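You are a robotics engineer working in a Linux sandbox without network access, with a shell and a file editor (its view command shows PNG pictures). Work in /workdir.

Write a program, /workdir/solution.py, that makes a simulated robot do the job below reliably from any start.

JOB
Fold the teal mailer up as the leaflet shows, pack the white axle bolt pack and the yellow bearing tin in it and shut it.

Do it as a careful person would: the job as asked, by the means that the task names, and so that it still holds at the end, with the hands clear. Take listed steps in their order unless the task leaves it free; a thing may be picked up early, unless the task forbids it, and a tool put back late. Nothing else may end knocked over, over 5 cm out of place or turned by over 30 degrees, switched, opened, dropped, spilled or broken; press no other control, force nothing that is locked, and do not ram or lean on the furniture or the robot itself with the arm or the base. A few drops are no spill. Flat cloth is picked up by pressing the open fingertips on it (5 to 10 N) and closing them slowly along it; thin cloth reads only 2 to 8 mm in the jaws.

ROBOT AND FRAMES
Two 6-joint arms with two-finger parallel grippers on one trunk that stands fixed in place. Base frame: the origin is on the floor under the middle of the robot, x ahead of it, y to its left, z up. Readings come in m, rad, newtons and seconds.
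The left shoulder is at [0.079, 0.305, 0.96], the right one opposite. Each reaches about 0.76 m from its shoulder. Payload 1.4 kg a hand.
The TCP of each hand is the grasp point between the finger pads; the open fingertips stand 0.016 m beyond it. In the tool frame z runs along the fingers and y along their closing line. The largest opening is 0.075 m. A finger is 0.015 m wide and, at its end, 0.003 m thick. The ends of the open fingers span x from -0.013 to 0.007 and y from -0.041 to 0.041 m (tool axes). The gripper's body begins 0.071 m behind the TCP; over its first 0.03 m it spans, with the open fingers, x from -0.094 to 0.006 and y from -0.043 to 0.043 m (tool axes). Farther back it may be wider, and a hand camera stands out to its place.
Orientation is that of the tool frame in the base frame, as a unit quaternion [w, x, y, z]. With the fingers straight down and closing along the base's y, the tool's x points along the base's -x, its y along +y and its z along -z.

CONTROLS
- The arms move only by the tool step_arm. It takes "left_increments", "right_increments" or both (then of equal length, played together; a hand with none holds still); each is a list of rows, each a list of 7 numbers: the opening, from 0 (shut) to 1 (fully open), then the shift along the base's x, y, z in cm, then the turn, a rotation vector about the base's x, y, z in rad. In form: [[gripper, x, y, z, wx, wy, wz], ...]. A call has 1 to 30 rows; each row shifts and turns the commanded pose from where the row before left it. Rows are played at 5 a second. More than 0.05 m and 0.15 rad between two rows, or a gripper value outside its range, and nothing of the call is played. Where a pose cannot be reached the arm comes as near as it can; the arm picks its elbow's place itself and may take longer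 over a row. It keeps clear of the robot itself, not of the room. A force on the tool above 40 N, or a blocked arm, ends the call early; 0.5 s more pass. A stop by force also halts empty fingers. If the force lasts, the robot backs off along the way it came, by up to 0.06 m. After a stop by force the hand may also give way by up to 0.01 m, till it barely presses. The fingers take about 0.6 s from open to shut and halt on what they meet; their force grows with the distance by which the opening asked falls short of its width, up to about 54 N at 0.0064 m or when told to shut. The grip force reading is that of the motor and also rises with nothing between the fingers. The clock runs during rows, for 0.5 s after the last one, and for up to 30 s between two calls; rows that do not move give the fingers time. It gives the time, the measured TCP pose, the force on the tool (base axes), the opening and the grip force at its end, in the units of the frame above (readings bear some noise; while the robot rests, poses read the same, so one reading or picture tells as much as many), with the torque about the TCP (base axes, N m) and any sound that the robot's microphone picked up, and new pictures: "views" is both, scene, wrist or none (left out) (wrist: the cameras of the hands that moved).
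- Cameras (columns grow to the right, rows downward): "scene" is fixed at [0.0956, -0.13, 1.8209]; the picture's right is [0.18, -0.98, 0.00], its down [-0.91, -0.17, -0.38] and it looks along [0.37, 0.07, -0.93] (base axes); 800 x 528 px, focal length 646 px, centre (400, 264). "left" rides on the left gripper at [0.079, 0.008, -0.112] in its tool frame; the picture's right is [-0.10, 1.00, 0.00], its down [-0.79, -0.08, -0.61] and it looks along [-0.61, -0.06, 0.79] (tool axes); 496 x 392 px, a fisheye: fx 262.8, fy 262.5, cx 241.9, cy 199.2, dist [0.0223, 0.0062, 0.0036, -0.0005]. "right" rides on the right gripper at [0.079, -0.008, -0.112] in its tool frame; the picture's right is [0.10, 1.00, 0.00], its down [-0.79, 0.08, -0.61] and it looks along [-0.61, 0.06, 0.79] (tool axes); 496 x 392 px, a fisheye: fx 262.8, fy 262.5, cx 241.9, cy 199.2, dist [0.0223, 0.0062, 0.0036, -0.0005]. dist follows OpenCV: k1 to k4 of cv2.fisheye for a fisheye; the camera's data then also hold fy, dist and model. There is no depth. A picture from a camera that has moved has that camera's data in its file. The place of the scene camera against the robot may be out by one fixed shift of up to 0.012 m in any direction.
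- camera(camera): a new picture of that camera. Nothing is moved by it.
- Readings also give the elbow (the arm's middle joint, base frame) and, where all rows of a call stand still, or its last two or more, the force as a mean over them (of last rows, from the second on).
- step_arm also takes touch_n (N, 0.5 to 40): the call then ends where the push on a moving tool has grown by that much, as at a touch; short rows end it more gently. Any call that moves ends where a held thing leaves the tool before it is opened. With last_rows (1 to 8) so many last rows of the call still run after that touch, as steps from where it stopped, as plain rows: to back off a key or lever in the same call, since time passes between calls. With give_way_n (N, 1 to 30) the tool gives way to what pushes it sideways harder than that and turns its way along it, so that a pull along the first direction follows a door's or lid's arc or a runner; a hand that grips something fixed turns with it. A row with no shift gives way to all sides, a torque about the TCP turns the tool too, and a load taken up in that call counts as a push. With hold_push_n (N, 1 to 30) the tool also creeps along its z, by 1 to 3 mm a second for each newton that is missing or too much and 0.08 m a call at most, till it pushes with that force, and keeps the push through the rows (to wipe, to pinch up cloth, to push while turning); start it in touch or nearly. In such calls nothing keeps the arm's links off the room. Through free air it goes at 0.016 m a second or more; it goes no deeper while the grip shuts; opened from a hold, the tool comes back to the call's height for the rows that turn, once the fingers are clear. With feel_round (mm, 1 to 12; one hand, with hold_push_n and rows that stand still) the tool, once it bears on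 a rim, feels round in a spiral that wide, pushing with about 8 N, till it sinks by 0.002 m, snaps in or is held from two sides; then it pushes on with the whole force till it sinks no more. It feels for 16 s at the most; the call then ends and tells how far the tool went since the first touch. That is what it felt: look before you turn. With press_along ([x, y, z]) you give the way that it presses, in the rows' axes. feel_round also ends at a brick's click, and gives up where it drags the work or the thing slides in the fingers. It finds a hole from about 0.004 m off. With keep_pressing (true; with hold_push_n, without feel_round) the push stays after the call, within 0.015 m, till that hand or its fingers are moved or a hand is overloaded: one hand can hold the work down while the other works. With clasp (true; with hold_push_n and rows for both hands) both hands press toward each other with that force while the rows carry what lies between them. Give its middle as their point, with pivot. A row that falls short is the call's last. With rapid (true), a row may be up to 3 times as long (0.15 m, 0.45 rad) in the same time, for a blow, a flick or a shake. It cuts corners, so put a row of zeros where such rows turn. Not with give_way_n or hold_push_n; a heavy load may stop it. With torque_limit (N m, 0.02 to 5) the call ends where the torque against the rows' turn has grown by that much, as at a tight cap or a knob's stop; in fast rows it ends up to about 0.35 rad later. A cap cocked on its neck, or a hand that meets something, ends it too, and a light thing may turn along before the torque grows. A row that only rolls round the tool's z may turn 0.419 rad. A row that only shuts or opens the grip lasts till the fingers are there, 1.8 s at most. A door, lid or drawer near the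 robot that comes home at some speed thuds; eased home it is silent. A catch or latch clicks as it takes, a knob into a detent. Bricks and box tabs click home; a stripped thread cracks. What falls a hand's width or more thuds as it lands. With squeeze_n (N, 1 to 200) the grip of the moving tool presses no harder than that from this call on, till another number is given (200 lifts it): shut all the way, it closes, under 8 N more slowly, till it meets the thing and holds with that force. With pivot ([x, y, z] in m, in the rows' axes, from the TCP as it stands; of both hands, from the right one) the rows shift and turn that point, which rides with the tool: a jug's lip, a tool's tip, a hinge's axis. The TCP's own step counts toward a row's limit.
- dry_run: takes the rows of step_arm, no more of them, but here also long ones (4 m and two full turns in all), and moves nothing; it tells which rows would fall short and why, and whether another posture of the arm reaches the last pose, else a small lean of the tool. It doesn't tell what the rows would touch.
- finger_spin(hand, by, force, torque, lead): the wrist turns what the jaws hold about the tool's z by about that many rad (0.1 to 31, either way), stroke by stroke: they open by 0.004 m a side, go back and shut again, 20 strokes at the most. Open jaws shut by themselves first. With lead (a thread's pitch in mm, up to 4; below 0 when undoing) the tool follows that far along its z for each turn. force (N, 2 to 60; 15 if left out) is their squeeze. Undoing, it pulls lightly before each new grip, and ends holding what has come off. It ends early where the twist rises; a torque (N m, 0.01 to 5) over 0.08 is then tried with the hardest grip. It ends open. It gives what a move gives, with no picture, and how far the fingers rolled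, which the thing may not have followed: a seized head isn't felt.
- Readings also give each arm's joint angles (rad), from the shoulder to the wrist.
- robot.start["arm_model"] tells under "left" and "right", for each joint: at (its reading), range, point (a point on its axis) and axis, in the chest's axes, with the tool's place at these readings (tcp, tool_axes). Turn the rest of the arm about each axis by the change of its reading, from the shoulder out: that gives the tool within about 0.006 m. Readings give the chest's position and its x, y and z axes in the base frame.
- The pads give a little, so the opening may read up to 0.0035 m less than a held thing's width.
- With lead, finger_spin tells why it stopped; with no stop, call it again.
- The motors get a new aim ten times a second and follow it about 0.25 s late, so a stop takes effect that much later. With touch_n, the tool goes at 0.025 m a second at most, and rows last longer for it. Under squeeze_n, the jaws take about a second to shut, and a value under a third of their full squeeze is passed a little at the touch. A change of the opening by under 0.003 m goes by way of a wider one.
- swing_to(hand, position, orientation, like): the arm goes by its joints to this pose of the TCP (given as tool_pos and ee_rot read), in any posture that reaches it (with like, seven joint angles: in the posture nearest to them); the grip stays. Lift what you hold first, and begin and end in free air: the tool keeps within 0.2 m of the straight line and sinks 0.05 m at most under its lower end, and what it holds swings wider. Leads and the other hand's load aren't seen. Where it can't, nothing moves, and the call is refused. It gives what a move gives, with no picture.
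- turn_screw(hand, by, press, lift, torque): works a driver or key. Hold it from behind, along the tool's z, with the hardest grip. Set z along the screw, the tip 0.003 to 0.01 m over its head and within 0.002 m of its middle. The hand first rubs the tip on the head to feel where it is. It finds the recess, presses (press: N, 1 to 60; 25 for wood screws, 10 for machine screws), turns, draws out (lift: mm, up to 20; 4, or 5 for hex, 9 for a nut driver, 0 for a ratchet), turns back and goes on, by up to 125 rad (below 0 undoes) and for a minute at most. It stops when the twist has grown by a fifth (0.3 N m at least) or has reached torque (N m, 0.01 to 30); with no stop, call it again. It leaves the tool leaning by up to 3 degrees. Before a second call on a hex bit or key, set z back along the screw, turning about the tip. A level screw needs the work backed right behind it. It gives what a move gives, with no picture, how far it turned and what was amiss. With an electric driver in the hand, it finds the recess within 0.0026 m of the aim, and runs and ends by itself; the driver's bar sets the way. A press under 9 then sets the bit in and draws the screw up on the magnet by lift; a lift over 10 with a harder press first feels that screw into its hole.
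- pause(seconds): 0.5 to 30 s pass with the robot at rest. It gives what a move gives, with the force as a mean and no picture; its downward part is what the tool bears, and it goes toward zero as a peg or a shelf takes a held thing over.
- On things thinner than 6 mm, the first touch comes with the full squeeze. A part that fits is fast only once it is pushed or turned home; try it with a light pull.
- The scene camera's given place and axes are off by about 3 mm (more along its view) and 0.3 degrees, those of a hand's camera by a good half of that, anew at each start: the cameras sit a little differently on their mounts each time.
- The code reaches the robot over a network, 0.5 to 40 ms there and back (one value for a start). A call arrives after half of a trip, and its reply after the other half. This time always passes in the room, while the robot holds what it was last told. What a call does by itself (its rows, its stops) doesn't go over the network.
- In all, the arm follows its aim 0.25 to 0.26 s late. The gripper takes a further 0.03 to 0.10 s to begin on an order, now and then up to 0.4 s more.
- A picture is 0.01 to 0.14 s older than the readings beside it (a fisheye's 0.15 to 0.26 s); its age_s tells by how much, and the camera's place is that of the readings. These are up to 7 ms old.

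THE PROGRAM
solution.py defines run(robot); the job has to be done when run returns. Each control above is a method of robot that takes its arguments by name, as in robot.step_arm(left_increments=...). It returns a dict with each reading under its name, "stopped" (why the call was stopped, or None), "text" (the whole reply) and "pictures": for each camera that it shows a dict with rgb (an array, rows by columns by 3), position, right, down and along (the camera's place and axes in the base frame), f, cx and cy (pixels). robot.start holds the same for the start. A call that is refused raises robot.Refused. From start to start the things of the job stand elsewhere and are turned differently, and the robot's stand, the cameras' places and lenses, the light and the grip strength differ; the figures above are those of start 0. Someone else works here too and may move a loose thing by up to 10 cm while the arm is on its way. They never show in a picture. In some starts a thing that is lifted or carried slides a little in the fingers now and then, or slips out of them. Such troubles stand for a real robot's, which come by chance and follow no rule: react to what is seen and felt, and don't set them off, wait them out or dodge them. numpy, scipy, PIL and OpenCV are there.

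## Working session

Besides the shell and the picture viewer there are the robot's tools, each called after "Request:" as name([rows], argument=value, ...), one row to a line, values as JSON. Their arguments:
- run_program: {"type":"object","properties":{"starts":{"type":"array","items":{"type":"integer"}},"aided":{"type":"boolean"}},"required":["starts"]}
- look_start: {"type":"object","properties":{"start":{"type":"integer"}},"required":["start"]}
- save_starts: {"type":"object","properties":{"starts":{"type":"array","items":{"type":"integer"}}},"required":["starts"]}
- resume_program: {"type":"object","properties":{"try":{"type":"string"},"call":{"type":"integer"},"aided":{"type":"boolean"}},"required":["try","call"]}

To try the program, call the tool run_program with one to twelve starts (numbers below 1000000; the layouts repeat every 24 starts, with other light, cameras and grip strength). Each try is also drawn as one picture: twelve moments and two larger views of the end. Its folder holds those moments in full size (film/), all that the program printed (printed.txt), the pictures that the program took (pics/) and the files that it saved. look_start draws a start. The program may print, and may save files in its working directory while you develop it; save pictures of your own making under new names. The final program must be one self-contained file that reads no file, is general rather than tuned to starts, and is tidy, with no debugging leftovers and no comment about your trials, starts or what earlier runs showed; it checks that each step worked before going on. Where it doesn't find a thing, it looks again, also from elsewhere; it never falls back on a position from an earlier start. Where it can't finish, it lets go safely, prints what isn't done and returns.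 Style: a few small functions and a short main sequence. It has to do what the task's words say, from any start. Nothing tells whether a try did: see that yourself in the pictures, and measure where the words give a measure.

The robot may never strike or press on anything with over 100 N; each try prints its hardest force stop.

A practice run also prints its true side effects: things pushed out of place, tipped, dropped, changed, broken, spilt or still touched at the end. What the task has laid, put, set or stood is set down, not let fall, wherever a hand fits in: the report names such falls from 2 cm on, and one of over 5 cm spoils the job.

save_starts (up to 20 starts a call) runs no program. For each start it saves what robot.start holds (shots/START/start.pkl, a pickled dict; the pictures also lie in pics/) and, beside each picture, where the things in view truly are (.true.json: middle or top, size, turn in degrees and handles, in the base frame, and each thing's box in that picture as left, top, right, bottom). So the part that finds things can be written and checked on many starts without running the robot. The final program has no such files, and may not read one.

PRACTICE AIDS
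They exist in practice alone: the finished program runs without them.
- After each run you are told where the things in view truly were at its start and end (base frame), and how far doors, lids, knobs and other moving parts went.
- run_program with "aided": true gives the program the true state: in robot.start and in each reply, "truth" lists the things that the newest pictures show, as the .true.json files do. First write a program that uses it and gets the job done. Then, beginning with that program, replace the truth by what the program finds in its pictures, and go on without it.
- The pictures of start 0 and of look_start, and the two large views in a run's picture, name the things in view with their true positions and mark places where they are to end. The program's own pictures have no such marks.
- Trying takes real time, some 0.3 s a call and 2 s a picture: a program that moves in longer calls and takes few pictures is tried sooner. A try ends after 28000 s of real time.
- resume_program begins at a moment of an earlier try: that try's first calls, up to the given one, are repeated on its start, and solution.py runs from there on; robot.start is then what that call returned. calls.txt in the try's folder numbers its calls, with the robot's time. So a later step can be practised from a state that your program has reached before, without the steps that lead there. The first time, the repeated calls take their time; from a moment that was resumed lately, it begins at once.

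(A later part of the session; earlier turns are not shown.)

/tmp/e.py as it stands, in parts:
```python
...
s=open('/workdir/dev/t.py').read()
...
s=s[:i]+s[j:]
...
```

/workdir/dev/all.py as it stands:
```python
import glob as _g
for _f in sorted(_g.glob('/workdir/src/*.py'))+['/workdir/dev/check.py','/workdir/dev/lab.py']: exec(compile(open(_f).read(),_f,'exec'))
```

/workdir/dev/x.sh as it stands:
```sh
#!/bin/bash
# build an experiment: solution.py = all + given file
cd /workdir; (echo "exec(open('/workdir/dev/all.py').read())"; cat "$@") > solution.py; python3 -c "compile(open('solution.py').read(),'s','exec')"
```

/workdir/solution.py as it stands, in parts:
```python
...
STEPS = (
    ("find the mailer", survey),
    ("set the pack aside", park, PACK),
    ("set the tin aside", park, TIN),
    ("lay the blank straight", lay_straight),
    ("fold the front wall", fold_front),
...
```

```bash
cd /workdir; cat src/60_fold.py src/50_touch.py
```

```text
# ---------------------------------------------------------------- front and back wall

def prying(angle, width, opening, newtons=0, lever=0):
    """The waypoint at which the hand, astride the front wall, has rocked by angle on its inner fingertip."""
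    toe = np.array([40, -52, CARD])
    T = turn(U, -angle, toe) @ tip_at(toe, attitude(-90, 2.3, 0), -width / 2)
    return Stop(T, opening, (0, 0, -newtons), (0, lever, TIP))


def pry_front(cell):
    """Pinches the front wall between its edge and the floor and rocks it up, which leaves a gap under it."""
    cell.go({"right": [prying(0, 73, JAW).raised(h) for h in (40, 10)]})
    pressed = cell.go({"right": [prying(0, 73, JAW), prying(0, 73, JAW, 18, -8)]}, step=8)
    cell.say("pressed", ["right"], ["front"], -1)  # dev
    pinch = [prying(0, 70, 0, 18, lever) for lever in np.linspace(-8, -28, 12)]
    rocked = pressed and cell.go({"right": pinch}, squeeze_n=13)
    cell.say("shut", ["right"], ["front"], -1)  # dev
    rocked = rocked and cell.go({"right": [prying(26, 69, 0, 20, -36)] * 6}, step=5)
    cell.say("rocked", ["right"], ["front"], -1, "right")  # dev
    free = prying(26 * rocked, JAW, JAW, 18 * rocked, -36)
    cell.go({"right": [free, free, free.eased(), prying(5, JAW, JAW).raised(40)]}, squeeze_n=200)
    cell.moved(3, 1)
    return rocked


def push_front(cell, low):
    """Slips a finger under the front wall and folds it: to upright while it lies low, else well past that."""
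    hold, scoop = holding((-52, 5), attitude(180, 35, -110), 0, 16), attitude(-80, 38, 0)
    entry = [at((22, v, w), scoop, 40, 1) for v, w in ((-132, 40), (-132, 9), (-111, 8))]
    arc = [scooping("front", {"front": a}, (22, -120.5), scoop, 40, 1, 11, 5) for a in (22, 36, 50)]
    arc += [pushing("front", {"front": a}, (22, -108), attitude(toward, lean, 0), 40, 1, newtons)
            for a, toward, lean, newtons in ((65, -80, 38, 6), (82, -65, 36, 6), (100, -50, 32, 6), (120, -35, 29, 6),
                                             (136, -25, 28, 7), (146, -25, 28, 12))]
    arc = entry[1:] + arc[:6] if low else [entry[1].raised(6)] + arc
    retreat = [stop.eased() for stop in arc[-2:3:-1]]
    cell.go({"left": [hold.raised(80), hold.raised(70)], "right": [entry[0].raised(40), entry[0]]})
    press_down(cell, "left", hold)
    cell.go({"right": arc}, step=8)
    cell.arms.wait(2 if low else 15)
    cell.say("held", HANDS, ["front"], 1, "right")  # dev
    cell.go({"right": retreat + [retreat[-1].raised(70)]}, step=10)
    lift_off(cell, "left", hold)
    cell.folds["front"] = 42 if low else 85
    cell.moved(8, 3)


def fold_front(cell):
    """Folds the front wall so far that it springs back to upright."""
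    enough = 80
    for _ in range(10):
        cell.fly({"left": sided("left", BESIDE), "right": [prying(5, JAW, JAW).raised(70)]})
        angle = cell.angle("right", "front")
        if angle > enough:
            return stand_by(cell)
        if angle < 28 and misplacement(cell) > 1:
            rest(cell)
            lay_straight(cell)
        elif angle >= 28 or pry_front(cell):
            cell.track("right", {"front": 5})
            push_front(cell, angle < 37)
        enough = 73 if angle > 60 else enough
    raise Trouble("the front wall does not stand")


def outward(grip, angle):
    """A grip on the front wall that has leant it outward by angle."""
    return grip.moved(turn(U, angle, np.array([0, -61.5, CARD / 2])))


def take_front(cell, hand, lean=30, angle=86, height=30):
    """Grips the front wall beside the notch and holds it at that angle; gives the grip."""
    grip, = sided(hand, outward(at((45, -61.5, height), attitude(0, lean, 0)), 90 - angle))
    hover = grip._replace(opening=36).raised(60)
    for _ in range(3):
        cell.fly({hand: [hover]})
        cell.track(hand, {"front": 3})
        cell.go({hand: [hover, hover.raised(-60)]})
        cell.grip(hand, 0)
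        if 1 < cell.arms.width(hand) < 6:
            cell.folds["front"] = angle
            return grip
        let_go(cell, hand, grip)
    raise Trouble("the front wall could not be gripped")


def let_go(cell, hand, grip, height=70):
    grasp = grip._replace(opening=36)
    cell.go({hand: [grip, grasp, grasp, grasp.raised(height)]})


def slide_to(cell, hand, grip, y, yaw, newtons=0):
    """Slides the gripped mailer along the bench to y and yaw, and presses it down there."""
    place = (cell.bench, y, yaw)
    cell.go({hand: [grip.raised(2)]}, step=20, frame=on_table(*place))
    cell.go({hand: [grip, grip.plus(0, 0, -newtons)]}, step=8, frame=on_table(*place))
    cell.moved(4, 2, place)
    cell.look(hand, {"front": 3})


ROD = attitude(0, 70, -90)


def behind_lid(angle, newtons, radius=130, A=ROD, u=82, rub=0):
    """The waypoint at which the right hand's shut fingers, coming from the side, bear on the back of the lid."""
    stop = at((u, 61.5 + radius * cos(angle), radius * sin(angle)), A)
    return stop.plus(*apply(turn(U, angle), (0, -rub, newtons)))


def reach_under_lid(cell):
    """Lays the mailer askew and, while the lid lies flat, tilts it by its front wall to get a finger under that."""
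    grip = take_front(cell, "left")
    slide_to(cell, "left", grip, 25, -107)
    if cell.folds.get("back", 0) < 25:
        cell.go({"left": [grip.moved(turn(V, -12, np.array([-221.5, 0, 0])))],
                 "right": [at((180, 190, w), ROD) for w in (70, 23)]}, step=15)
        cell.go({"right": [at((78, 190, 23), ROD)]}, step=15)
        cell.say("under", HANDS, ["front", "back"], 0)  # dev
        cell.go({"left": [grip.raised(4)]}, step=8)
    else:
        cell.go({"right": [behind_lid(11, 0).moved(shift(100, 0, h)) for h in (50, 0)] + [behind_lid(11, 0)]})
    let_go(cell, "left", grip.raised(4))
    cell.say("free", HANDS, ["front", "back", "lid", "right wing"], 0, "right")  # dev


def raise_back(cell):
    """Lifts the back wall by the lid as far as the hand on the floor allows."""
    hold = holding((-28, 9), attitude(268, 26, 180), 0, 15)
    cell.go({"left": [hold.raised(80), hold.raised(25)]})
    cell.go({"left": [hold.raised(-2), hold], "right": [behind_lid(11, 1)]}, step=6)
    cell.go({"right": [behind_lid(a, 2.3) for a in (28, 46, 64, 82, 95, 104)]}, step=10)
    cell.arms.wait(8)
    cell.say("raised", HANDS, ["back", "lid", "right wing"], 0, "scene")  # dev
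    cell.go({"right": [behind_lid(a, 0) for a in (85, 60, 35)]}, step=12)
    lift_off(cell, "left", hold)
    cell.folds["back"] = 54
    cell.moved(6, 3)


def push_back(cell):
    """Folds the back wall well past upright, from where it springs back; rubbing down the lid keeps the mailer put."""
    hold = holding((-188, -5), attitude(190, 38, 190), 75, 16)
    arc = [behind_lid(a, n, r, attitude(0, lean, -90), 76, rub) for a, n, rub, r, lean in (
        (35, 0, 0, 125, 70), (55, 0, 0, 122, 70), (74, 1, .8, 116, 68), (90, 2, 1.8, 108, 65), (104, 2.7, 2.4, 98, 62),
        (118, 3.2, 2.6, 87, 58), (132, 4, 2, 78, 55), (146, 8, 0, 76, 52))]
    cell.go({"left": [hold.raised(90)]})
    press_down(cell, "left", hold)
    cell.go({"right": arc}, step=10)
    cell.arms.wait(15)
    cell.say("held", HANDS, ["back", "lid", "right wing", "left wing", "right back ear", "front"], 0, "scene")  # dev
    away = behind_lid(72, 0, 95)
    cell.go({"right": [stop.eased() for stop in arc[:2:-1]] + [away, away.moved(shift(110, 0, 20))]}, step=15)
    lift_off(cell, "left", hold)
    cell.folds.update({"back": 88, "left back ear": -16, "right back ear": -16})


def fold_back(cell):
    for _ in range(4):
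        reach_under_lid(cell)
        if cell.folds.get("back", 0) < 45:
            raise_back(cell)
            cell.track("left", {"front": 3, "back": 6, "lid": 4}, ["back"])
        if cell.folds["back"] > 30:
            push_back(cell)
        else:
            cell.go({"right": [behind_lid(30, 0).moved(shift(100, 0, 20))]})
        stand_by(cell)
        cell.moved(6, 3)
        cell.track("scene", {"lid": 2}, ["back"])
        cell.track("right", {"front": 3, "back": 4, "right front ear": 6, "right back ear": 6})
        if cell.folds["back"] > 80:
            return
    raise Trouble("the back wall does not stand")


# ---------------------------------------------------------------- ears and side walls

def nudge_back(cell, hand):
    """Drags the back wall upright again by its ear's upper edge; the crease's friction keeps it there."""
    A = attitude(-55, 54, -140)
    path = [at((87, v, w), A, force=force) for v, w, force in (
        (20, 80, (0, 0, 0)), (50, 68, (0, 0, 0)), (50, 54, (0, 0, -3)), (30, 47, (0, -1.5, -3.5)), (22, 68, (0, 0, 0)))]
    cell.go({hand: sided(hand, path[0].moved(shift(70, 0, 0)), *path[:2])})
    cell.go({hand: sided(hand, *path[2:])}, step=8)
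    cell.go({hand: sided(hand, path[-1].moved(shift(110, -20, 10)))})
    cell.folds["back"] = 88


def ear_push(wall, wall_angle, angle, newtons):
    """The waypoint at which the shut fingers have swept the wall's ear round by angle."""
    if wall == "front":
        place, A = (137, -84), attitude(5, 45, 5)
    else:
        toward, lean = (np.interp(angle, (90, 130), ends) for ends in ((-25, -38), (56, 65)))
        place, A = (139, 84), attitude(toward, lean, -120)
    ear = f"right {wall} ear"
    return pushing(ear, {wall: wall_angle, ear: angle}, place, A, 0, 0, newtons)


def fold_ear(cell, hand, wall):
    """Sweeps an ear round till it nearly lies against its wall, from where it springs back to square."""
    ear, wall_angle = f"{hand} {wall} ear", cell.folds[wall]
    start = cell.folds.get(ear, 0) - 22
    entry = ear_push(wall, wall_angle, start, 0)
    sweep = [ear_push(wall, wall_angle - (wall == "back") * max(0, a - 100) / 4, a, min(2, (a - start) / 30))
             for a in np.arange(152, start, -20)[::-1]]
    cell.go({hand: sided(hand, entry.moved(shift(45, 0, 40)), entry.moved(shift(35, 0, 0)), entry)})
    cell.go({hand: sided(hand, *sweep)}, step=10)
    cell.arms.wait(10)
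    cell.say("held", [hand], [wall, ear], 0, hand)  # dev
    back = [ear_push(wall, wall_angle, a, 0) for a in (140, 110, 75)]
    cell.go({hand: sided(hand, *back, back[-1].moved(shift(70, 0, 50)))}, step=20)
    cell.folds[ear] = 95
    if wall == "back" and other(hand) + " outer" not in cell.folds:
        cell.folds.update({"back": 73, hand + " wing": 10})


def side_attitude(lean):
    return turn(U, 24) @ attitude(0, lean, -90)


def side_push(outer, over, lean, opening, newtons):
    """The waypoint at which the inner finger pushes on the inner wall, which is bent over by that much."""
    folds = {"right outer": outer, "right top": over / 2, "right inner": over / 2}
    return pushing("right inner", folds, (203, -22), side_attitude(lean), opening, 1, newtons)


def rolling(over):
    """The waypoint at which one finger has turned the inner wall by over, the other one backing the outer wall."""
    top = min(90, .7 * over)
    T = panel_poses({"right outer": 90, "right top": top, "right inner": over - top})["right inner"]
    inner, outer = apply(T, (204, -22, -CARD / 2)), np.array([100.5, -22, 22])
    gap = inner - outer
    lean = np.degrees(np.arctan2(gap[2], -gap[0])) * np.clip((185 - over) / 40, 0, 1) - np.clip(over - 150, 0, 10)
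    force = (2.5 * T[:3, 0] + 4 * T[:3, 2]) * np.clip((175 - over) / 80, 0, 1)
    return at(inner, side_attitude(lean), np.linalg.norm(gap), 1, force)


def seat_tabs(cell, hand, grip):
    """Pinches the double wall and rocks the hand inward, which draws the inner wall down until its tabs click."""
    clicks = cell.arms.clicks
    for rocks in (((-8, 0), (-16, 5), (4, 0), (-20, 9)), ((6, 0), (-22, 11)), ((6, 0), (-24, 13))):
        for lean, push in rocks:
            cell.go({hand: sided(hand, *[at((94, -22, 22), side_attitude(lean), 0, 0, (0, 0, -push))] * 4)}, step=8)
            cell.say(f"seat {lean}", [hand], [hand + n for n in (" outer", " top", " inner")], SIDE[hand], hand if push else None)  # dev
        if cell.arms.clicks > clicks:
            break
        grip = outward(grip, 3)
        cell.go({other(hand): [grip.plus(0, 0, -12)]}, step=5)
    tip, free = cell.here(hand).tip, cell.here(hand, 40)
    upright, = sided(hand, at(tip * (SIDE[hand], 1, 1), side_attitude(0), 40))
    cell.go({hand: [cell.here(hand), free, free, free, upright, upright.raised(90)]})


def roll_side(cell, hand, grip):
    """Tilts the mailer to get a finger under the side, lifts that, and rolls its inner wall over the ears."""
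    holder = other(hand)
    pivot = -SIDE[hand] * (98 if cell.folds.get(holder + " outer") else 221.5)
    tilt = np.degrees(44 / (221.5 + abs(pivot)))
    cell.go({holder: [grip.moved(turn(V, -SIDE[hand] * tilt, np.array([pivot, 0, 0])))],
             hand: sided(hand, at((255, -22, 60), side_attitude(52)), at((255, -22, 20), side_attitude(52)))}, step=20)
    cell.go({hand: sided(hand, at((188, -22, 20), side_attitude(52)))}, step=15)
    cell.go({holder: [grip, grip.plus(0, 0, -12)]}, step=8)
    names = [hand + n for n in (" outer", " top", " inner", " front ear", " back ear")] + ["back", "front"]  # dev
    cell.say("down", HANDS, names, 0, hand)  # dev
    stages = ((22, 15, 52, 0, 1), (48, 18, 52, 0, 1.5), (72, 18, 52, 0, 1.8), (90, 25, 52, 30, 2.5),
              (91, 58, 48, 62, 3.5))
    cell.go({hand: sided(hand, *[side_push(*stage) for stage in stages])}, step=10)
    cell.say("up", [hand], names, SIDE[hand], hand)  # dev
    cell.go({hand: sided(hand, *map(rolling, (85, 105, 125, 145, 160, 160)))}, step=6)
    cell.say("rolled", [hand], names, SIDE[hand], hand)  # dev


def build_side(cell, hand):
    holder = other(hand)
    grip = take_front(cell, holder, 36)
    slide_to(cell, holder, grip, 0, -90, 12)
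    cell.track(hand, {"front": 2, "back": 4, hand + " front ear": 6, hand + " back ear": 6})
    for wall in ("front", "back"):
        until(lambda: cell.angle(hand, f"{hand} {wall} ear", {wall: 5}) > 75, lambda: fold_ear(cell, hand, wall),
              f"the {hand} {wall} ear does not stay folded")
    nudge_back(cell, hand)
    cell.say("ears", HANDS, None, 0, hand)  # dev
    clicks = cell.arms.clicks
    grip = outward(grip, max(0, cell.folds["front"] - 88))
    roll_side(cell, hand, grip)
    seat_tabs(cell, hand, grip)
    let_go(cell, holder, grip)
    stand_by(cell)
    cell.say("side", [], None, 0, "scene")  # dev
    if cell.arms.clicks == clicks:
        raise Trouble(f"the {hand} wall's tabs did not click home")
    cell.folds.update({hand + " outer": 90, hand + " top": 82, hand + " inner": 98})
    cell.moved(5, 2)
    cell.track(hand, {"front": 3, "back": 3})


# ---------------------------------------------------------------- fingers on card

def finger_corners(opening, finger):
    """Points along the edges of one finger, or of both for finger 0, in the tool frame."""
    up = np.arange(0, 61, 2.)
    back, thick = (np.interp(up, (0, 10, 20, 40, 60), t) for t in ((-4, -13, -22, -38, -58), (3, 5, 7, 11, 17)))
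    sides = [s * (opening / 2 + thick) for s in (-1, 1)] if finger == 0 else \
        [finger * (opening / 2 + t) for t in (0 * thick, thick)]
    return np.vstack([np.c_[x, y, TIP - up] for x in (back, 0 * up + 6) for y in sides])


def pushing(panel, folds, place, A, opening=0, finger=0, newtons=0, gap=0):
    """The waypoint at which a finger rests against a panel's outer face, its tip at that place of the blank."""
    T, tip = panel_poses(folds)[panel], np.array([0, finger * opening / 2, TIP])
    corners = finger_corners(opening, finger)
    local = apply(A, corners - tip) @ T[:3, :3] + (*place, 0)
    height = np.where(panel_at(local) >= 0, local[:, 2], -99)
    point = apply(T, (*place, -CARD / 2 - gap - height.max()))
    return Stop(shift(point - apply(A, tip)) @ A, opening, newtons * T[:3, 2], corners[height.argmax()])


def scooping(panel, folds, place, A, opening, finger, depth, newtons):
    """The waypoint at which a panel's edge lies on the pad, depth from the fingertip."""
    T = panel_poses(folds)[panel]
    contact, normal = np.array([0, finger * opening / 2, TIP - depth]), -finger * A[:3, 1]
    force = normal * newtons / max(normal @ T[:3, 2], .6)
    return Stop(shift(apply(T, (*place, -CARD / 2)) - apply(A, contact)) @ A, opening, force, contact)


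def holding(place, A, opening=0, newtons=20):
    """The waypoint at which the fingertips press the card onto the table."""
    lowest = apply(A, finger_corners(opening, 0) - (0, 0, TIP))[:, 2].min()
    return at((*place, CARD - lowest), A, opening, 0, (0, 0, -newtons))


def press_down(cell, hand, hold):
    cell.go({hand: [hold.raised(10)]})
    cell.go({hand: [hold.raised(-2), hold]}, step=8)


def lift_off(cell, hand, hold, height=90):
    cell.go({hand: [hold.raised(-2), hold.raised(height)]}, step=20)


def sided(hand, *stops):
    """Waypoints laid out for the right hand on the right side, for this hand on its own side."""
    return [stop if hand == "right" else stop.mirrored() for stop in stops]


def other(hand):
    return HANDS[hand == "left"]


BESIDE = at((170, -40, 120), attitude(-10, 25, -45), 36)


def stand_by(cell, hands=HANDS):
    cell.fly({hand: sided(hand, BESIDE) for hand in hands})


def until(done, action, what, tries=3):
    """Repeats an action till its result is there."""
    for _ in range(tries):
        action()
        if done():
            return
    raise Trouble(what)
```

```bash
cd /workdir; cat > dev/full.py <<'E'
def run(robot):
    steps=[s[1:] for s in STEPS]
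    k=int(robot.start['pictures']['scene']['rgb'].sum())%4
    Lab.spoiled=('w',) if k==0 else ('y',) if k==1 else ()
    log('spoiled',Lab.spoiled)
    lab(robot,steps[-1:] if robot.start['time']>0 else steps)
E
dev/x.sh dev/full.py; cat solution.py; cat src/20_arms.py
```

```text
exec(open('/workdir/dev/all.py').read())
def run(robot):
    steps=[s[1:] for s in STEPS]
    k=int(robot.start['pictures']['scene']['rgb'].sum())%4
    Lab.spoiled=('w',) if k==0 else ('y',) if k==1 else ()
    log('spoiled',Lab.spoiled)
    lab(robot,steps[-1:] if robot.start['time']>0 else steps)


# ---------------------------------------------------------------- the arms

JOINT_STIFFNESS = (80, 80, 70, 13, 12, 12)
LEAST_CHANGE = 3.1  # a smaller change of the opening would go by way of a wider one


def joints(hand, T):
    """The joint angles (rad) for a tool pose and the places of elbow and wrist, or None."""
    s, x, z = -SIDE[hand], T[:3, 0], T[:3, 2]
    upper, fore = 264.0, 252.2
    wrist, base = T[:3, 3] - 166 * z - 44.5 * x, np.array([60, 300 * s, 960.])
    swing = np.arctan2(wrist[1] - base[1], wrist[0] - base[0])
    out = np.array([np.cos(swing), np.sin(swing), 0])
    across = np.array([-out[1], out[0], 0])
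    link = unit(z - across * (z @ across))
    knuckle, shoulder = wrist - 74 * link, base + 20 * out
    reach, rise = (knuckle - shoulder) @ out, (knuckle - shoulder)[2]
    span = np.hypot(reach, rise)
    if span >= upper + fore:
        return None
    up = np.arctan2(rise, reach) + np.arccos(np.clip((upper ** 2 + span ** 2 - fore ** 2) / (2 * upper * span), -1, 1))
    elbow = shoulder + upper * (np.cos(up) * out + np.sin(up) * W)
    down = np.arctan2((knuckle - elbow)[2], (knuckle - elbow) @ out)
    x0 = np.cross(across, link)
    q = [-s * swing, np.pi / 2 - up, up - down + .2405,
         wrap(down - np.arctan2(link[2], link @ out), 2 * np.pi) - .2405,
         np.pi / 2 + s * np.arcsin(np.clip(z @ across, -1, 1)),
         -s * np.arctan2(x @ np.cross(z, x0), x @ x0)]
    return np.array(q), (elbow, knuckle, wrist)


def joint_axes(hand, T):
    """Each joint's axis as (direction, point), from the shoulder to the wrist."""
    found = joints(hand, T)
    if found is None:
        return [(W, T[:3, 3])] * 6
    elbow, knuckle, wrist = found[1]
    base = np.array([60, -300 * SIDE[hand], 960.])
    across = unit(np.cross(W, wrist - base))
    return [(W, base), (across, base), (across, elbow), (across, knuckle),
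            (unit(np.cross(across, wrist - knuckle)), wrist), (T[:3, 2], wrist)]


def straining(hand, T, force, point):
    """What to command so that the soft arm stands at T and exerts force (N) at point."""
    twist = np.zeros(6)
    for (axis, origin), stiffness in zip(joint_axes(hand, T), JOINT_STIFFNESS):
        angle = np.cross(point - origin, force) @ axis / 1000 / stiffness
        twist += angle * np.r_[np.cross(axis, T[:3, 3] - origin), np.degrees(axis)]
    return nudged(T, twist)


def attitude(toward, lean, camera):
    """Fingers down, the hand leaning by lean to the azimuth toward, its camera to the azimuth camera."""
    upright = pose(np.array([[cos(camera), sin(camera), 0], [sin(camera), -cos(camera), 0], [0, 0, -1]]))
    return turn((-sin(toward), cos(toward), 0), lean) @ upright


def tip_at(point, A, offset=0.0):
    """The tool pose with attitude A whose fingertip, offset along the closing line, is at point."""
    return shift(point) @ A @ shift(0, -offset, -TIP)


class Stop(NamedTuple):
    """A waypoint: the tool's pose, the opening, and the force (N) to exert at a point of the tool."""
    pose: np.ndarray
    opening: float = 0
    force: tuple = (0, 0, 0)
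    point: tuple = (0, 0, TIP)

    @property
    def tip(self):
        return apply(self.pose, (0, 0, TIP))

    def moved(self, T):
        return self._replace(pose=T @ self.pose, force=T[:3, :3] @ self.force)

    def plus(self, *force):
        return self._replace(force=np.add(self.force, force))

    def eased(self):
        return self._replace(force=(0, 0, 0))

    def raised(self, height):
        return self._replace(pose=shift(0, 0, height) @ self.pose, force=(0, 0, 0))

    def mirrored(self):
        flip_u, flip_y = np.diag([-1, 1, 1, 1]), np.diag([1, -1, 1, 1])
        return Stop(flip_u @ self.pose @ flip_y, self.opening, flip_u[:3, :3] @ self.force, flip_y[:3, :3] @ self.point)


def at(point, A, opening=0, finger=0, force=(0, 0, 0)):
    """The waypoint with a fingertip at point: finger is 1 or -1 along the closing line, or 0 for the middle."""
    offset = finger * opening / 2
    return Stop(tip_at(point, A, offset), opening, force, (0, offset, TIP))


def between(A, B, t):
    R = Rotation.from_rotvec(t * rotvec(B @ inverse(A))).as_matrix() @ A[:3, :3]
    return pose(R, A[:3, 3] + t * (B[:3, 3] - A[:3, 3]))


class Arms:
    """Moves the hands along lists of (pose, opening) and keeps track of what was commanded."""

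    def __init__(self, robot):
        self.robot, self.reply, self.resting, self.clicks = robot, robot.start, True, 0
        self.aim = {h: self.tool(h) for h in HANDS}
        self.opening = {h: min(JAW, self.width(h)) for h in HANDS}
        self.unsure = set()

    def tool(self, hand):
        w, x, y, z = self.reply[hand + "_ee_rot"]
        return pose(Rotation.from_quat([x, y, z, w]).as_matrix(), 1000 * np.array(self.reply[hand + "_tool_pos"]))

    def width(self, hand):
        return 1000 * self.reply[hand + "_width"]

    def rows(self, ways, step):
        """Cuts the ways into short steps; the hands pass their waypoints together."""
        rows = {h: [(self.aim[h], self.opening[h])] for h in ways}
        for i in range(max(map(len, ways.values()))):
            goals = {h: way[i] if i < len(way) else rows[h][-1] for h, way in ways.items()}
            legs = [difference(T, rows[h][-1][0]) for h, (T, _) in goals.items()]
            n = int((np.linalg.norm(np.reshape(legs, (-1, 2, 3)), axis=2) / (step, min(8, .38 * step))).max()) + 1
            for h, (T, opening) in goals.items():
                start, before = rows[h][-1]
                opening = before if abs(opening - before) < LEAST_CHANGE else opening
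                rows[h] += [(between(start, T, (k + 1) / n), opening) for k in range(n)]
        return {h: r[1:] for h, r in rows.items()}

    def increments(self, hand, rows):
        before = [self.aim[hand]] + [T for T, _ in rows]
        steps = [(difference(T, A), opening) for (T, opening), A in zip(rows, before)]
        return [[float(opening / JAW), *map(float, d[:3] / 10), *map(float, np.radians(d[3:]))] for d, opening in steps]

    def play(self, rows, **options):
        """Plays up to 30 of the rows, takes those that were played off the lists and gives the reply's text."""
        increments = {h + "_increments": self.increments(h, r[:30]) for h, r in rows.items()}
        self.reply, self.resting = self.robot.step_arm(**increments, **options), False
        text = self.reply["text"]
        self.clicks += text.count("click")
        cut = re.search(r"(?:stopped in|out of reach[^\n]*?) row (\d+)", text)
        played = int(cut.group(1)) if cut else 30
        for h, r in rows.items():
            before, last = ([self.aim[h]] + [T for T, _ in r[:played]])[-2:]
            if f"{h} hand out of reach" in text:
                last = between(before, last, .5)
                self.unsure.add(h)
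            self.aim[h], self.opening[h] = last, r[:played][-1][1]
            del r[:played]
        return text

    def move(self, ways, step=35, **options):
        """Plays the ways, step mm a row; tells whether they were played to the end."""
        rows, retries = self.rows(ways, step), 3
        while any(rows.values()):
            text = self.play(rows, **options)
            if self.reply["stopped"]:
                remaining = {h: rows.get(h) or [(self.aim[h], self.opening[h])] for h in HANDS}
                self.aim, retries = {h: self.tool(h) for h in HANDS}, retries - 1
                if retries < 0 or not re.search("left the tool|was blocked", text):
                    return False
                rows = self.rows(remaining, step)
            elif "out of reach" in text:
                return False
        return True

    def regain(self, hand):
        """For a hand in free air: tells whether its aim is off or in doubt, and then aims from where it is."""
        astray = hand in self.unsure or np.linalg.norm(difference(self.aim[hand], self.tool(hand))) > 16
        if astray:
            self.aim[hand] = self.tool(hand)
            self.unsure.discard(hand)
        return astray

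    def wait(self, seconds):
        self.reply, self.resting = self.robot.pause(seconds=seconds), True

    def settle(self):
        if not self.resting:
            self.wait(.6)
```

Request:
run_program(starts=[46,47,48,49,50,51,52,53,54,55,65,75], aided=true)

```text
start 46: the program ran to its end; ended at 826 s after 445 calls; force stops 0; side effects: none; picture: runs/061_start46/film.png
truly, at the start (base frame, m): teal mailer middle [0.38, -0.128, 0.741], turned -66.0 degrees; white axle bolt pack middle [0.332, -0.472, 0.751], turned 141.0 degrees; teal mailer inside top [0.383, -0.126, 0.743], turned -66.0 degrees; yellow bearing tin middle [0.485, 0.183, 0.75], turned -94.0 degrees; teal mailer left inner wall middle [0.3, 0.048, 0.741], turned to 0.0 degrees (shut 90.0, open 0.0); teal mailer left wall top middle [0.313, 0.019, 0.741], turned to 0.0 degrees (shut 90.0, open 0.0); teal mailer left outer wall middle [0.327, -0.011, 0.741], turned to 0.0 degrees (shut 90.0, open 0.0); teal mailer left front ear middle [0.248, -0.053, 0.741], turned to -0.0 degrees (shut 90.0, open 0.0); teal mailer left back ear middle [0.411, 0.021, 0.741], turned to 0.0 degrees (shut 90.0, open 0.0); teal mailer front wall middle [0.297, -0.165, 0.741], turned to 0.0 degrees (shut 90.0, open 0.0); teal mailer left lid wing middle [0.5, 0.047, 0.741], turned to 0.0 degrees (shut 90.0, open 0.0); teal mailer back wall middle [0.463, -0.09, 0.741], turned to -0.0 degrees (shut 90.0, open 0.0); teal mailer lid middle [0.544, -0.053, 0.741], turned to -0.0 degrees (shut 90.0, open 0.0); paste pot middle [0.576, -0.535, 0.761], turned -100.0 degrees; teal mailer right front ear middle [0.349, -0.276, 0.741], turned to -0.0 degrees (shut 90.0, open 0.0); teal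 mailer right outer wall middle [0.433, -0.244, 0.741], turned to 0.0 degrees (shut 90.0, open 0.0)
truly, at the end (base frame, m): teal mailer middle [0.386, 0.039, 0.741], turned -117.0 degrees; white axle bolt pack middle [0.375, 0.008, 0.754], turned 153.0 degrees; yellow bearing tin middle [0.395, 0.076, 0.753], turned -116.0 degrees; teal mailer right wall top middle [0.343, -0.046, 0.801], turned to 85.8 degrees (shut 90.0, open 0.0); teal mailer left wall top middle [0.429, 0.124, 0.8], turned to 90.7 degrees (shut 90.0, open 0.0); teal mailer right front ear middle [0.31, -0.029, 0.772], turned to 89.5 degrees (shut 90.0, open 0.0); teal mailer right outer wall middle [0.342, -0.049, 0.771], turned to 89.5 degrees (shut 90.0, open 0.0); teal mailer right inner wall middle [0.345, -0.043, 0.772], turned to 93.5 degrees (shut 90.0, open 0.0); teal mailer right lid wing middle [0.347, -0.038, 0.776], turned to 92.3 degrees (shut 90.0, open 0.0); teal mailer left front ear middle [0.396, 0.141, 0.772], turned to 89.5 degrees (shut 90.0, open 0.0); teal mailer left outer wall middle [0.43, 0.127, 0.771], turned to 89.5 degrees (shut 90.0, open 0.0); teal mailer left lid wing middle [0.425, 0.117, 0.776], turned to 89.4 degrees (shut 90.0, open 0.0); teal mailer left inner wall middle [0.427, 0.121, 0.771], turned to 88.6 degrees (shut 90.0, open 0.0); teal mailer lid middle [0.386, 0.039, 0.798], turned to 90.9 degrees (shut 90.0, open 0.0); teal mailer tuck flap middle [0.333, 0.066, 0.77], turned to 88.5 degrees (shut 90.0, open 0.0); teal mailer front wall middle [0.328, 0.068, 0.771], turned to 84.6 degrees (shut 90.0, open 0.0)
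truly, parts that move: teal mailer left inner wall turns from 90 (shut) to 0 (open) degrees: 0 at the start, 0 to 111.2 on the way, 88.6 at the end; teal mailer left wall top turns from 90 (shut) to 0 (open) degrees: 0 at the start, -0.3 to 92.5 on the way, 90.7 at the end; teal mailer left outer wall turns from 90 (shut) to 0 (open) degrees: 0 at the start, 0 to 90.5 on the way, 89.5 at the end; teal mailer left front ear turns from 90 (shut) to 0 (open) degrees: -0 at the start, -17.9 to 162.6 on the way, 89.5 at the end; teal mailer left back ear turns from 90 (shut) to 0 (open) degrees: 0 at the start, -30 to 160.9 on the way, 89.5 at the end; teal mailer front wall turns from 90 (shut) to 0 (open) degrees: 0 at the start, 0 to 142.7 on the way, 84.6 at the end; teal mailer left lid wing turns from 90 (shut) to 0 (open) degrees: 0 at the start, -0.9 to 150.6 on the way, 89.4 at the end; teal mailer back wall turns from 90 (shut) to 0 (open) degrees: -0 at the start, -0.1 to 148.6 on the way, 91.3 at the end
done 445

start 47: the program ran to its end; ended at 775 s after 407 calls; force stops 0; side effects: none; picture: runs/061_start47/film.png
truly, at the start (base frame, m): teal mailer middle [0.471, -0.057, 0.741], turned -126.0 degrees; white axle bolt pack middle [0.454, -0.407, 0.751], turned -25.0 degrees; teal mailer inside top [0.474, -0.059, 0.743], turned -126.0 degrees; yellow bearing tin middle [0.507, 0.187, 0.75], turned 114.0 degrees; teal mailer right inner wall middle [0.357, -0.213, 0.741], turned to 0.0 degrees (shut 90.0, open 0.0); teal mailer right wall top middle [0.376, -0.187, 0.741], turned to 0.0 degrees (shut 90.0, open 0.0); teal mailer right outer wall middle [0.396, -0.16, 0.741], turned to 0.0 degrees (shut 90.0, open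 0.0); teal mailer right front ear middle [0.326, -0.103, 0.741], turned to -0.0 degrees (shut 90.0, open 0.0); teal mailer right back ear middle [0.472, -0.208, 0.741], turned to 0.0 degrees (shut 90.0, open 0.0); teal mailer front wall middle [0.397, -0.003, 0.741], turned to 0.0 degrees (shut 90.0, open 0.0); teal mailer right lid wing middle [0.554, -0.251, 0.741], turned to 0.0 degrees (shut 90.0, open 0.0); teal mailer left front ear middle [0.47, 0.095, 0.741], turned to -0.0 degrees (shut 90.0, open 0.0); teal mailer back wall middle [0.545, -0.11, 0.741], turned to -0.0 degrees (shut 90.0, open 0.0); teal mailer lid middle [0.617, -0.162, 0.741], turned to -0.0 degrees (shut 90.0, open 0.0); teal mailer left outer wall middle [0.546, 0.047, 0.741], turned to 0.0 degrees (shut 90.0, open 0.0); teal mailer left wall top middle [0.565, 0.074, 0.741], turned to 0.0 degrees (shut 90.0, open 0.0)
truly, at the end (base frame, m): teal mailer middle [0.391, 0.036, 0.741], turned -117.0 degrees; white axle bolt pack middle [0.368, 0.004, 0.754], turned -27.0 degrees; yellow bearing tin middle [0.411, 0.067, 0.753], turned 89.0 degrees; teal mailer right wall top middle [0.348, -0.049, 0.801], turned to 85.2 degrees (shut 90.0, open 0.0); teal mailer left wall top middle [0.435, 0.12, 0.8], turned to 92.2 degrees (shut 90.0, open 0.0); teal mailer right front ear middle [0.315, -0.032, 0.772], turned to 89.5 degrees (shut 90.0, open 0.0); teal mailer right outer wall middle [0.346, -0.052, 0.771], turned to 89.5 degrees (shut 90.0, open 0.0); teal mailer left front ear middle [0.403, 0.137, 0.772], turned to 89.5 degrees (shut 90.0, open 0.0); teal mailer right lid wing middle [0.351, -0.042, 0.776], turned to 89.5 degrees (shut 90.0, open 0.0); teal mailer right inner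 wall middle [0.349, -0.046, 0.772], turned to 94.1 degrees (shut 90.0, open 0.0); teal mailer left outer wall middle [0.437, 0.123, 0.771], turned to 89.5 degrees (shut 90.0, open 0.0); teal mailer left lid wing middle [0.431, 0.112, 0.776], turned to 91.4 degrees (shut 90.0, open 0.0); teal mailer left inner wall middle [0.434, 0.117, 0.771], turned to 87.1 degrees (shut 90.0, open 0.0); teal mailer lid middle [0.392, 0.035, 0.798], turned to 90.9 degrees (shut 90.0, open 0.0); teal mailer tuck flap middle [0.339, 0.063, 0.77], turned to 88.5 degrees (shut 90.0, open 0.0); teal mailer front wall middle [0.335, 0.065, 0.771], turned to 84.8 degrees (shut 90.0, open 0.0)
truly, parts that move: teal mailer right inner wall turns from 90 (shut) to 0 (open) degrees: 0 at the start, 0 to 110.8 on the way, 94.1 at the end; teal mailer right wall top turns from 90 (shut) to 0 (open) degrees: 0 at the start, -0.2 to 95.6 on the way, 85.2 at the end; teal mailer right outer wall turns from 90 (shut) to 0 (open) degrees: 0 at the start, 0 to 90.5 on the way, 89.5 at the end; teal mailer right front ear turns from 90 (shut) to 0 (open) degrees: -0 at the start, -20.7 to 165.9 on the way, 89.5 at the end; teal mailer right back ear turns from 90 (shut) to 0 (open) degrees: 0 at the start, -31.8 to 150.8 on the way, 89.6 at the end; teal mailer front wall turns from 90 (shut) to 0 (open) degrees: 0 at the start, 0 to 143.7 on the way, 84.8 at the end; teal mailer right lid wing turns from 90 (shut) to 0 (open) degrees: 0 at the start, 0 to 150.6 on the way, 89.5 at the end; teal mailer left front ear turns from 90 (shut) to 0 (open) degrees: -0 at the start, -20.7 to 156.5 on the way, 89.5 at the end
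done 407

start 48: the program ran to its end; ended at 764 s after 420 calls; force stops 0; side effects: none; picture: runs/061_start48/film.png
truly, at the start (base frame, m): teal mailer middle [0.464, -0.208, 0.741], turned -88.0 degrees; white axle bolt pack middle [0.382, -0.481, 0.751], turned 13.0 degrees; teal mailer inside top [0.468, -0.208, 0.743], turned -88.0 degrees; yellow bearing tin middle [0.441, 0.241, 0.75], turned -148.0 degrees; teal mailer right front ear middle [0.38, -0.334, 0.741], turned to -0.0 degrees (shut 90.0, open 0.0); teal mailer right inner wall middle [0.472, -0.401, 0.741], turned to 0.0 degrees (shut 90.0, open 0.0); teal mailer right wall top middle [0.471, -0.369, 0.741], turned to 0.0 degrees (shut 90.0, open 0.0); teal mailer right outer wall middle [0.47, -0.336, 0.741], turned to 0.0 degrees (shut 90.0, open 0.0); paste pot middle [0.626, -0.535, 0.761], turned -100.0 degrees
truly, at the end (base frame, m): teal mailer middle [0.389, 0.037, 0.741], turned -117.0 degrees; white axle bolt pack middle [0.377, 0.0, 0.754], turned -28.0 degrees; yellow bearing tin middle [0.408, 0.067, 0.753], turned -174.0 degrees; teal mailer right wall top middle [0.346, -0.048, 0.8], turned to 91.8 degrees (shut 90.0, open 0.0); teal mailer left wall top middle [0.433, 0.121, 0.8], turned to 92.5 degrees (shut 90.0, open 0.0); teal mailer right front ear middle [0.313, -0.031, 0.772], turned to 89.5 degrees (shut 90.0, open 0.0); teal mailer right outer wall middle [0.344, -0.051, 0.771], turned to 89.5 degrees (shut 90.0, open 0.0); teal mailer right lid wing middle [0.349, -0.041, 0.776], turned to 89.0 degrees (shut 90.0, open 0.0); teal mailer left front ear middle [0.4, 0.138, 0.772], turned to 89.5 degrees (shut 90.0, open 0.0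); teal mailer right inner wall middle [0.347, -0.045, 0.771], turned to 87.5 degrees (shut 90.0, open 0.0); teal mailer left outer wall middle [0.434, 0.124, 0.771], turned to 89.5 degrees (shut 90.0, open 0.0); teal mailer left lid wing middle [0.429, 0.114, 0.776], turned to 90.8 degrees (shut 90.0, open 0.0); teal mailer left inner wall middle [0.431, 0.118, 0.771], turned to 86.8 degrees (shut 90.0, open 0.0); teal mailer lid middle [0.389, 0.037, 0.798], turned to 90.9 degrees (shut 90.0, open 0.0); teal mailer tuck flap middle [0.337, 0.064, 0.77], turned to 88.5 degrees (shut 90.0, open 0.0); teal mailer front wall middle [0.332, 0.066, 0.771], turned to 84.9 degrees (shut 90.0, open 0.0)
truly, parts that move: teal mailer right front ear turns from 90 (shut) to 0 (open) degrees: -0 at the start, -14.1 to 167.3 on the way, 89.5 at the end; teal mailer right inner wall turns from 90 (shut) to 0 (open) degrees: 0 at the start, 0 to 110.8 on the way, 87.5 at the end; teal mailer right wall top turns from 90 (shut) to 0 (open) degrees: 0 at the start, -0.2 to 98.5 on the way, 91.8 at the end; teal mailer right outer wall turns from 90 (shut) to 0 (open) degrees: 0 at the start, -0.1 to 90.5 on the way, 89.5 at the end; teal mailer front wall turns from 90 (shut) to 0 (open) degrees: 0 at the start, 0 to 141.5 on the way, 84.9 at the end; teal mailer right back ear turns from 90 (shut) to 0 (open) degrees: 0 at the start, -30.7 to 148.1 on the way, 89.6 at the end; teal mailer left inner wall turns from 90 (shut) to 0 (open) degrees: 0 at the start, 0 to 111.2 on the way, 86.8 at the end; teal mailer back wall turns from 90 (shut) to 0 (open) degrees: -0 at the start, -0 to 148.7 on the way, 91.3 at the end
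done 420

start 49: the program ran to its end; ended at 805 s after 432 calls; force stops 0; side effects: none; picture: runs/061_start49/film.png
truly, at the start (base frame, m): teal mailer middle [0.412, -0.049, 0.741], turned -120.0 degrees; white axle bolt pack middle [0.381, -0.437, 0.751], turned -165.0 degrees; teal mailer inside top [0.415, -0.051, 0.743], turned -120.0 degrees; yellow bearing tin middle [0.49, 0.273, 0.75], turned -167.0 degrees; teal mailer right front ear middle [0.274, -0.111, 0.741], turned to -0.0 degrees (shut 90.0, open 0.0); teal mailer right outer wall middle [0.349, -0.16, 0.741], turned to 0.0 degrees (shut 90.0, open 0.0); teal mailer right wall top middle [0.333, -0.189, 0.741], turned to 0.0 degrees (shut 90.0, open 0.0); teal mailer right inner wall middle [0.317, -0.217, 0.741], turned to 0.0 degrees (shut 90.0, open 0.0); teal mailer front wall middle [0.333, -0.004, 0.741], turned to 0.0 degrees (shut 90.0, open 0.0); teal mailer right back ear middle [0.43, -0.2, 0.741], turned to 0.0 degrees (shut 90.0, open 0.0); teal mailer back wall middle [0.491, -0.094, 0.741], turned to -0.0 degrees (shut 90.0, open 0.0); teal mailer right lid wing middle [0.516, -0.233, 0.741], turned to 0.0 degrees (shut 90.0, open 0.0); teal mailer left front ear middle [0.394, 0.102, 0.741], turned to -0.0 degrees (shut 90.0, open 0.0); teal mailer left outer wall middle [0.475, 0.062, 0.741], turned to 0.0 degrees (shut 90.0, open 0.0); teal mailer lid middle [0.569, -0.138, 0.741], turned to -0.0 degrees (shut 90.0, open 0.0); teal mailer left back ear middle [0.55, 0.013, 0.741], turned to 0.0 degrees (shut 90.0, open 0.0)
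truly, at the end (base frame, m): teal mailer middle [0.385, 0.04, 0.741], turned -118.0 degrees; white axle bolt pack middle [0.374, 0.001, 0.754], turned 152.0 degrees; yellow bearing tin middle [0.402, 0.071, 0.753], turned 159.0 degrees; teal mailer right wall top middle [0.341, -0.044, 0.801], turned to 87.5 degrees (shut 90.0, open 0.0); teal mailer left wall top middle [0.429, 0.125, 0.801], turned to 90.3 degrees (shut 90.0, open 0.0); teal mailer right front ear middle [0.308, -0.027, 0.772], turned to 89.5 degrees (shut 90.0, open 0.0); teal mailer left front ear middle [0.397, 0.142, 0.772], turned to 89.5 degrees (shut 90.0, open 0.0); teal mailer right outer wall middle [0.339, -0.047, 0.771], turned to 89.5 degrees (shut 90.0, open 0.0); teal mailer right lid wing middle [0.345, -0.036, 0.776], turned to 91.5 degrees (shut 90.0, open 0.0); teal mailer right inner wall middle [0.343, -0.041, 0.772], turned to 91.8 degrees (shut 90.0, open 0.0); teal mailer left outer wall middle [0.431, 0.128, 0.771], turned to 89.5 degrees (shut 90.0, open 0.0); teal mailer left lid wing middle [0.425, 0.117, 0.776], turned to 90.5 degrees (shut 90.0, open 0.0); teal mailer left inner wall middle [0.428, 0.121, 0.771], turned to 89.0 degrees (shut 90.0, open 0.0); teal mailer lid middle [0.385, 0.04, 0.798], turned to 90.9 degrees (shut 90.0, open 0.0); teal mailer tuck flap middle [0.333, 0.068, 0.77], turned to 88.5 degrees (shut 90.0, open 0.0); teal mailer front wall middle [0.328, 0.07, 0.771], turned to 84.5 degrees (shut 90.0, open 0.0)
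truly, parts that move: teal mailer right front ear turns from 90 (shut) to 0 (open) degrees: -0 at the start, -27.1 to 159.7 on the way, 89.5 at the end; teal mailer right outer wall turns from 90 (shut) to 0 (open) degrees: 0 at the start, 0 to 90.5 on the way, 89.5 at the end; teal mailer right wall top turns from 90 (shut) to 0 (open) degrees: 0 at the start, -0.2 to 98.2 on the way, 87.5 at the end; teal mailer right inner wall turns from 90 (shut) to 0 (open) degrees: 0 at the start, 0 to 108.5 on the way, 91.8 at the end; teal mailer front wall turns from 90 (shut) to 0 (open) degrees: 0 at the start, 0 to 146 on the way, 84.5 at the end; teal mailer right back ear turns from 90 (shut) to 0 (open) degrees: 0 at the start, -29.9 to 153.7 on the way, 89.6 at the end; teal mailer back wall turns from 90 (shut) to 0 (open) degrees: -0 at the start, -0 to 148.5 on the way, 91.3 at the end; teal mailer right lid wing turns from 90 (shut) to 0 (open) degrees: 0 at the start, 0 to 155.9 on the way, 91.5 at the end
done 432

start 50: the program ran to its end; ended at 768 s after 408 calls; force stops 0; side effects: none; picture: runs/061_start50/film.png
truly, at the start (base frame, m): teal mailer middle [0.376, 0.098, 0.741], turned -113.0 degrees; white axle bolt pack middle [0.557, -0.159, 0.751], turned 22.0 degrees; teal mailer inside top [0.38, 0.096, 0.743], turned -113.0 degrees; yellow bearing tin middle [0.471, 0.331, 0.75], turned -158.0 degrees; teal mailer right inner wall middle [0.301, -0.08, 0.741], turned to 0.0 degrees (shut 90.0, open 0.0); teal mailer right wall top middle [0.314, -0.051, 0.741], turned to 0.0 degrees (shut 90.0, open 0.0); teal mailer left front ear middle [0.341, 0.245, 0.741], turned to -0.0 degrees (shut 90.0, open 0.0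); teal mailer right outer wall middle [0.326, -0.02, 0.741], turned to 0.0 degrees (shut 90.0, open 0.0); teal mailer front wall middle [0.293, 0.133, 0.741], turned to 0.0 degrees (shut 90.0, open 0.0); teal mailer left outer wall middle [0.426, 0.216, 0.741], turned to 0.0 degrees (shut 90.0, open 0.0); teal mailer right back ear middle [0.411, -0.05, 0.741], turned to 0.0 degrees (shut 90.0, open 0.0); teal mailer left wall top middle [0.439, 0.246, 0.741], turned to 0.0 degrees (shut 90.0, open 0.0); teal mailer right front ear middle [0.246, 0.02, 0.741], turned to -0.0 degrees (shut 90.0, open 0.0); teal mailer left inner wall middle [0.451, 0.276, 0.741], turned to 0.0 degrees (shut 90.0, open 0.0); teal mailer left back ear middle [0.506, 0.175, 0.741], turned to 0.0 degrees (shut 90.0, open 0.0); teal mailer right lid wing middle [0.501, -0.073, 0.741], turned to 0.0 degrees (shut 90.0, open 0.0)
truly, at the end (base frame, m): teal mailer middle [0.383, 0.034, 0.741], turned -118.0 degrees; white axle bolt pack middle [0.362, 0.0, 0.754], turned -26.0 degrees; yellow bearing tin middle [0.407, 0.062, 0.753], turned 161.0 degrees; teal mailer right wall top middle [0.339, -0.05, 0.801], turned to 83.8 degrees (shut 90.0, open 0.0); teal mailer left wall top middle [0.427, 0.118, 0.801], turned to 90.0 degrees (shut 90.0, open 0.0); teal mailer right front ear middle [0.306, -0.033, 0.772], turned to 89.5 degrees (shut 90.0, open 0.0); teal mailer right outer wall middle [0.337, -0.053, 0.771], turned to 89.6 degrees (shut 90.0, open 0.0); teal mailer left front ear middle [0.394, 0.135, 0.772], turned to 89.5 degrees (shut 90.0, open 0.0); teal mailer right lid wing middle [0.342, -0.043, 0.776], turned to 89.0 degrees (shut 90.0, open 0.0); teal mailer right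 inner wall middle [0.341, -0.047, 0.772], turned to 95.5 degrees (shut 90.0, open 0.0); teal mailer left outer wall middle [0.429, 0.121, 0.771], turned to 89.5 degrees (shut 90.0, open 0.0); teal mailer left lid wing middle [0.423, 0.11, 0.776], turned to 92.6 degrees (shut 90.0, open 0.0); teal mailer left inner wall middle [0.425, 0.115, 0.771], turned to 89.3 degrees (shut 90.0, open 0.0); teal mailer lid middle [0.383, 0.034, 0.798], turned to 90.9 degrees (shut 90.0, open 0.0); teal mailer tuck flap middle [0.331, 0.061, 0.77], turned to 88.5 degrees (shut 90.0, open 0.0); teal mailer front wall middle [0.326, 0.064, 0.771], turned to 84.5 degrees (shut 90.0, open 0.0)
truly, parts that move: teal mailer right inner wall turns from 90 (shut) to 0 (open) degrees: 0 at the start, 0 to 111.9 on the way, 95.5 at the end; teal mailer right wall top turns from 90 (shut) to 0 (open) degrees: 0 at the start, 0 to 84.1 on the way, 83.8 at the end; teal mailer left front ear turns from 90 (shut) to 0 (open) degrees: -0 at the start, -22.9 to 164 on the way, 89.5 at the end; teal mailer right outer wall turns from 90 (shut) to 0 (open) degrees: 0 at the start, 0 to 90.7 on the way, 89.6 at the end; teal mailer front wall turns from 90 (shut) to 0 (open) degrees: 0 at the start, 0 to 144.5 on the way, 84.5 at the end; teal mailer left outer wall turns from 90 (shut) to 0 (open) degrees: 0 at the start, 0 to 90.5 on the way, 89.5 at the end; teal mailer right back ear turns from 90 (shut) to 0 (open) degrees: 0 at the start, -33.5 to 148.6 on the way, 89.6 at the end; teal mailer left wall top turns from 90 (shut) to 0 (open) degrees: 0 at the start, -0.4 to 96.7 on the way, 90 at the end
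done 408

start 51: the program ran to its end; ended at 813 s after 433 calls; force stops 0; side effects: none; picture: runs/061_start51/film.png
truly, at the start (base frame, m): teal mailer middle [0.503, 0.061, 0.741], turned 168.0 degrees; white axle bolt pack middle [0.374, -0.32, 0.751], turned -26.0 degrees; teal mailer inside top [0.502, 0.057, 0.743], turned 168.0 degrees; yellow bearing tin middle [0.438, 0.344, 0.75], turned -52.0 degrees; teal mailer right inner wall middle [0.314, 0.101, 0.741], turned to 0.0 degrees (shut 90.0, open 0.0); teal mailer right wall top middle [0.345, 0.094, 0.741], turned to 0.0 degrees (shut 90.0, open 0.0); teal mailer right outer wall middle [0.377, 0.087, 0.741], turned to 0.0 degrees (shut 90.0, open 0.0); teal mailer right front ear middle [0.401, 0.174, 0.741], turned to -0.0 degrees (shut 90.0, open 0.0); teal mailer right lid wing middle [0.359, -0.095, 0.741], turned to 0.0 degrees (shut 90.0, open 0.0); teal mailer right back ear middle [0.365, -0.002, 0.741], turned to 0.0 degrees (shut 90.0, open 0.0); teal mailer lid middle [0.466, -0.115, 0.741], turned to -0.0 degrees (shut 90.0, open 0.0); teal mailer tuck flap middle [0.448, -0.199, 0.741], turned to -0.0 degrees (shut 90.0, open 0.0); teal mailer front wall middle [0.521, 0.15, 0.741], turned to 0.0 degrees (shut 90.0, open 0.0); teal mailer back wall middle [0.484, -0.028, 0.741], turned to -0.0 degrees (shut 90.0, open 0.0); teal mailer left lid wing middle [0.572, -0.139, 0.741], turned to 0.0 degrees (shut 90.0, open 0.0); teal mailer left back ear middle [0.604, -0.052, 0.741], turned to 0.0 degrees (shut 90.0, open 0.0)
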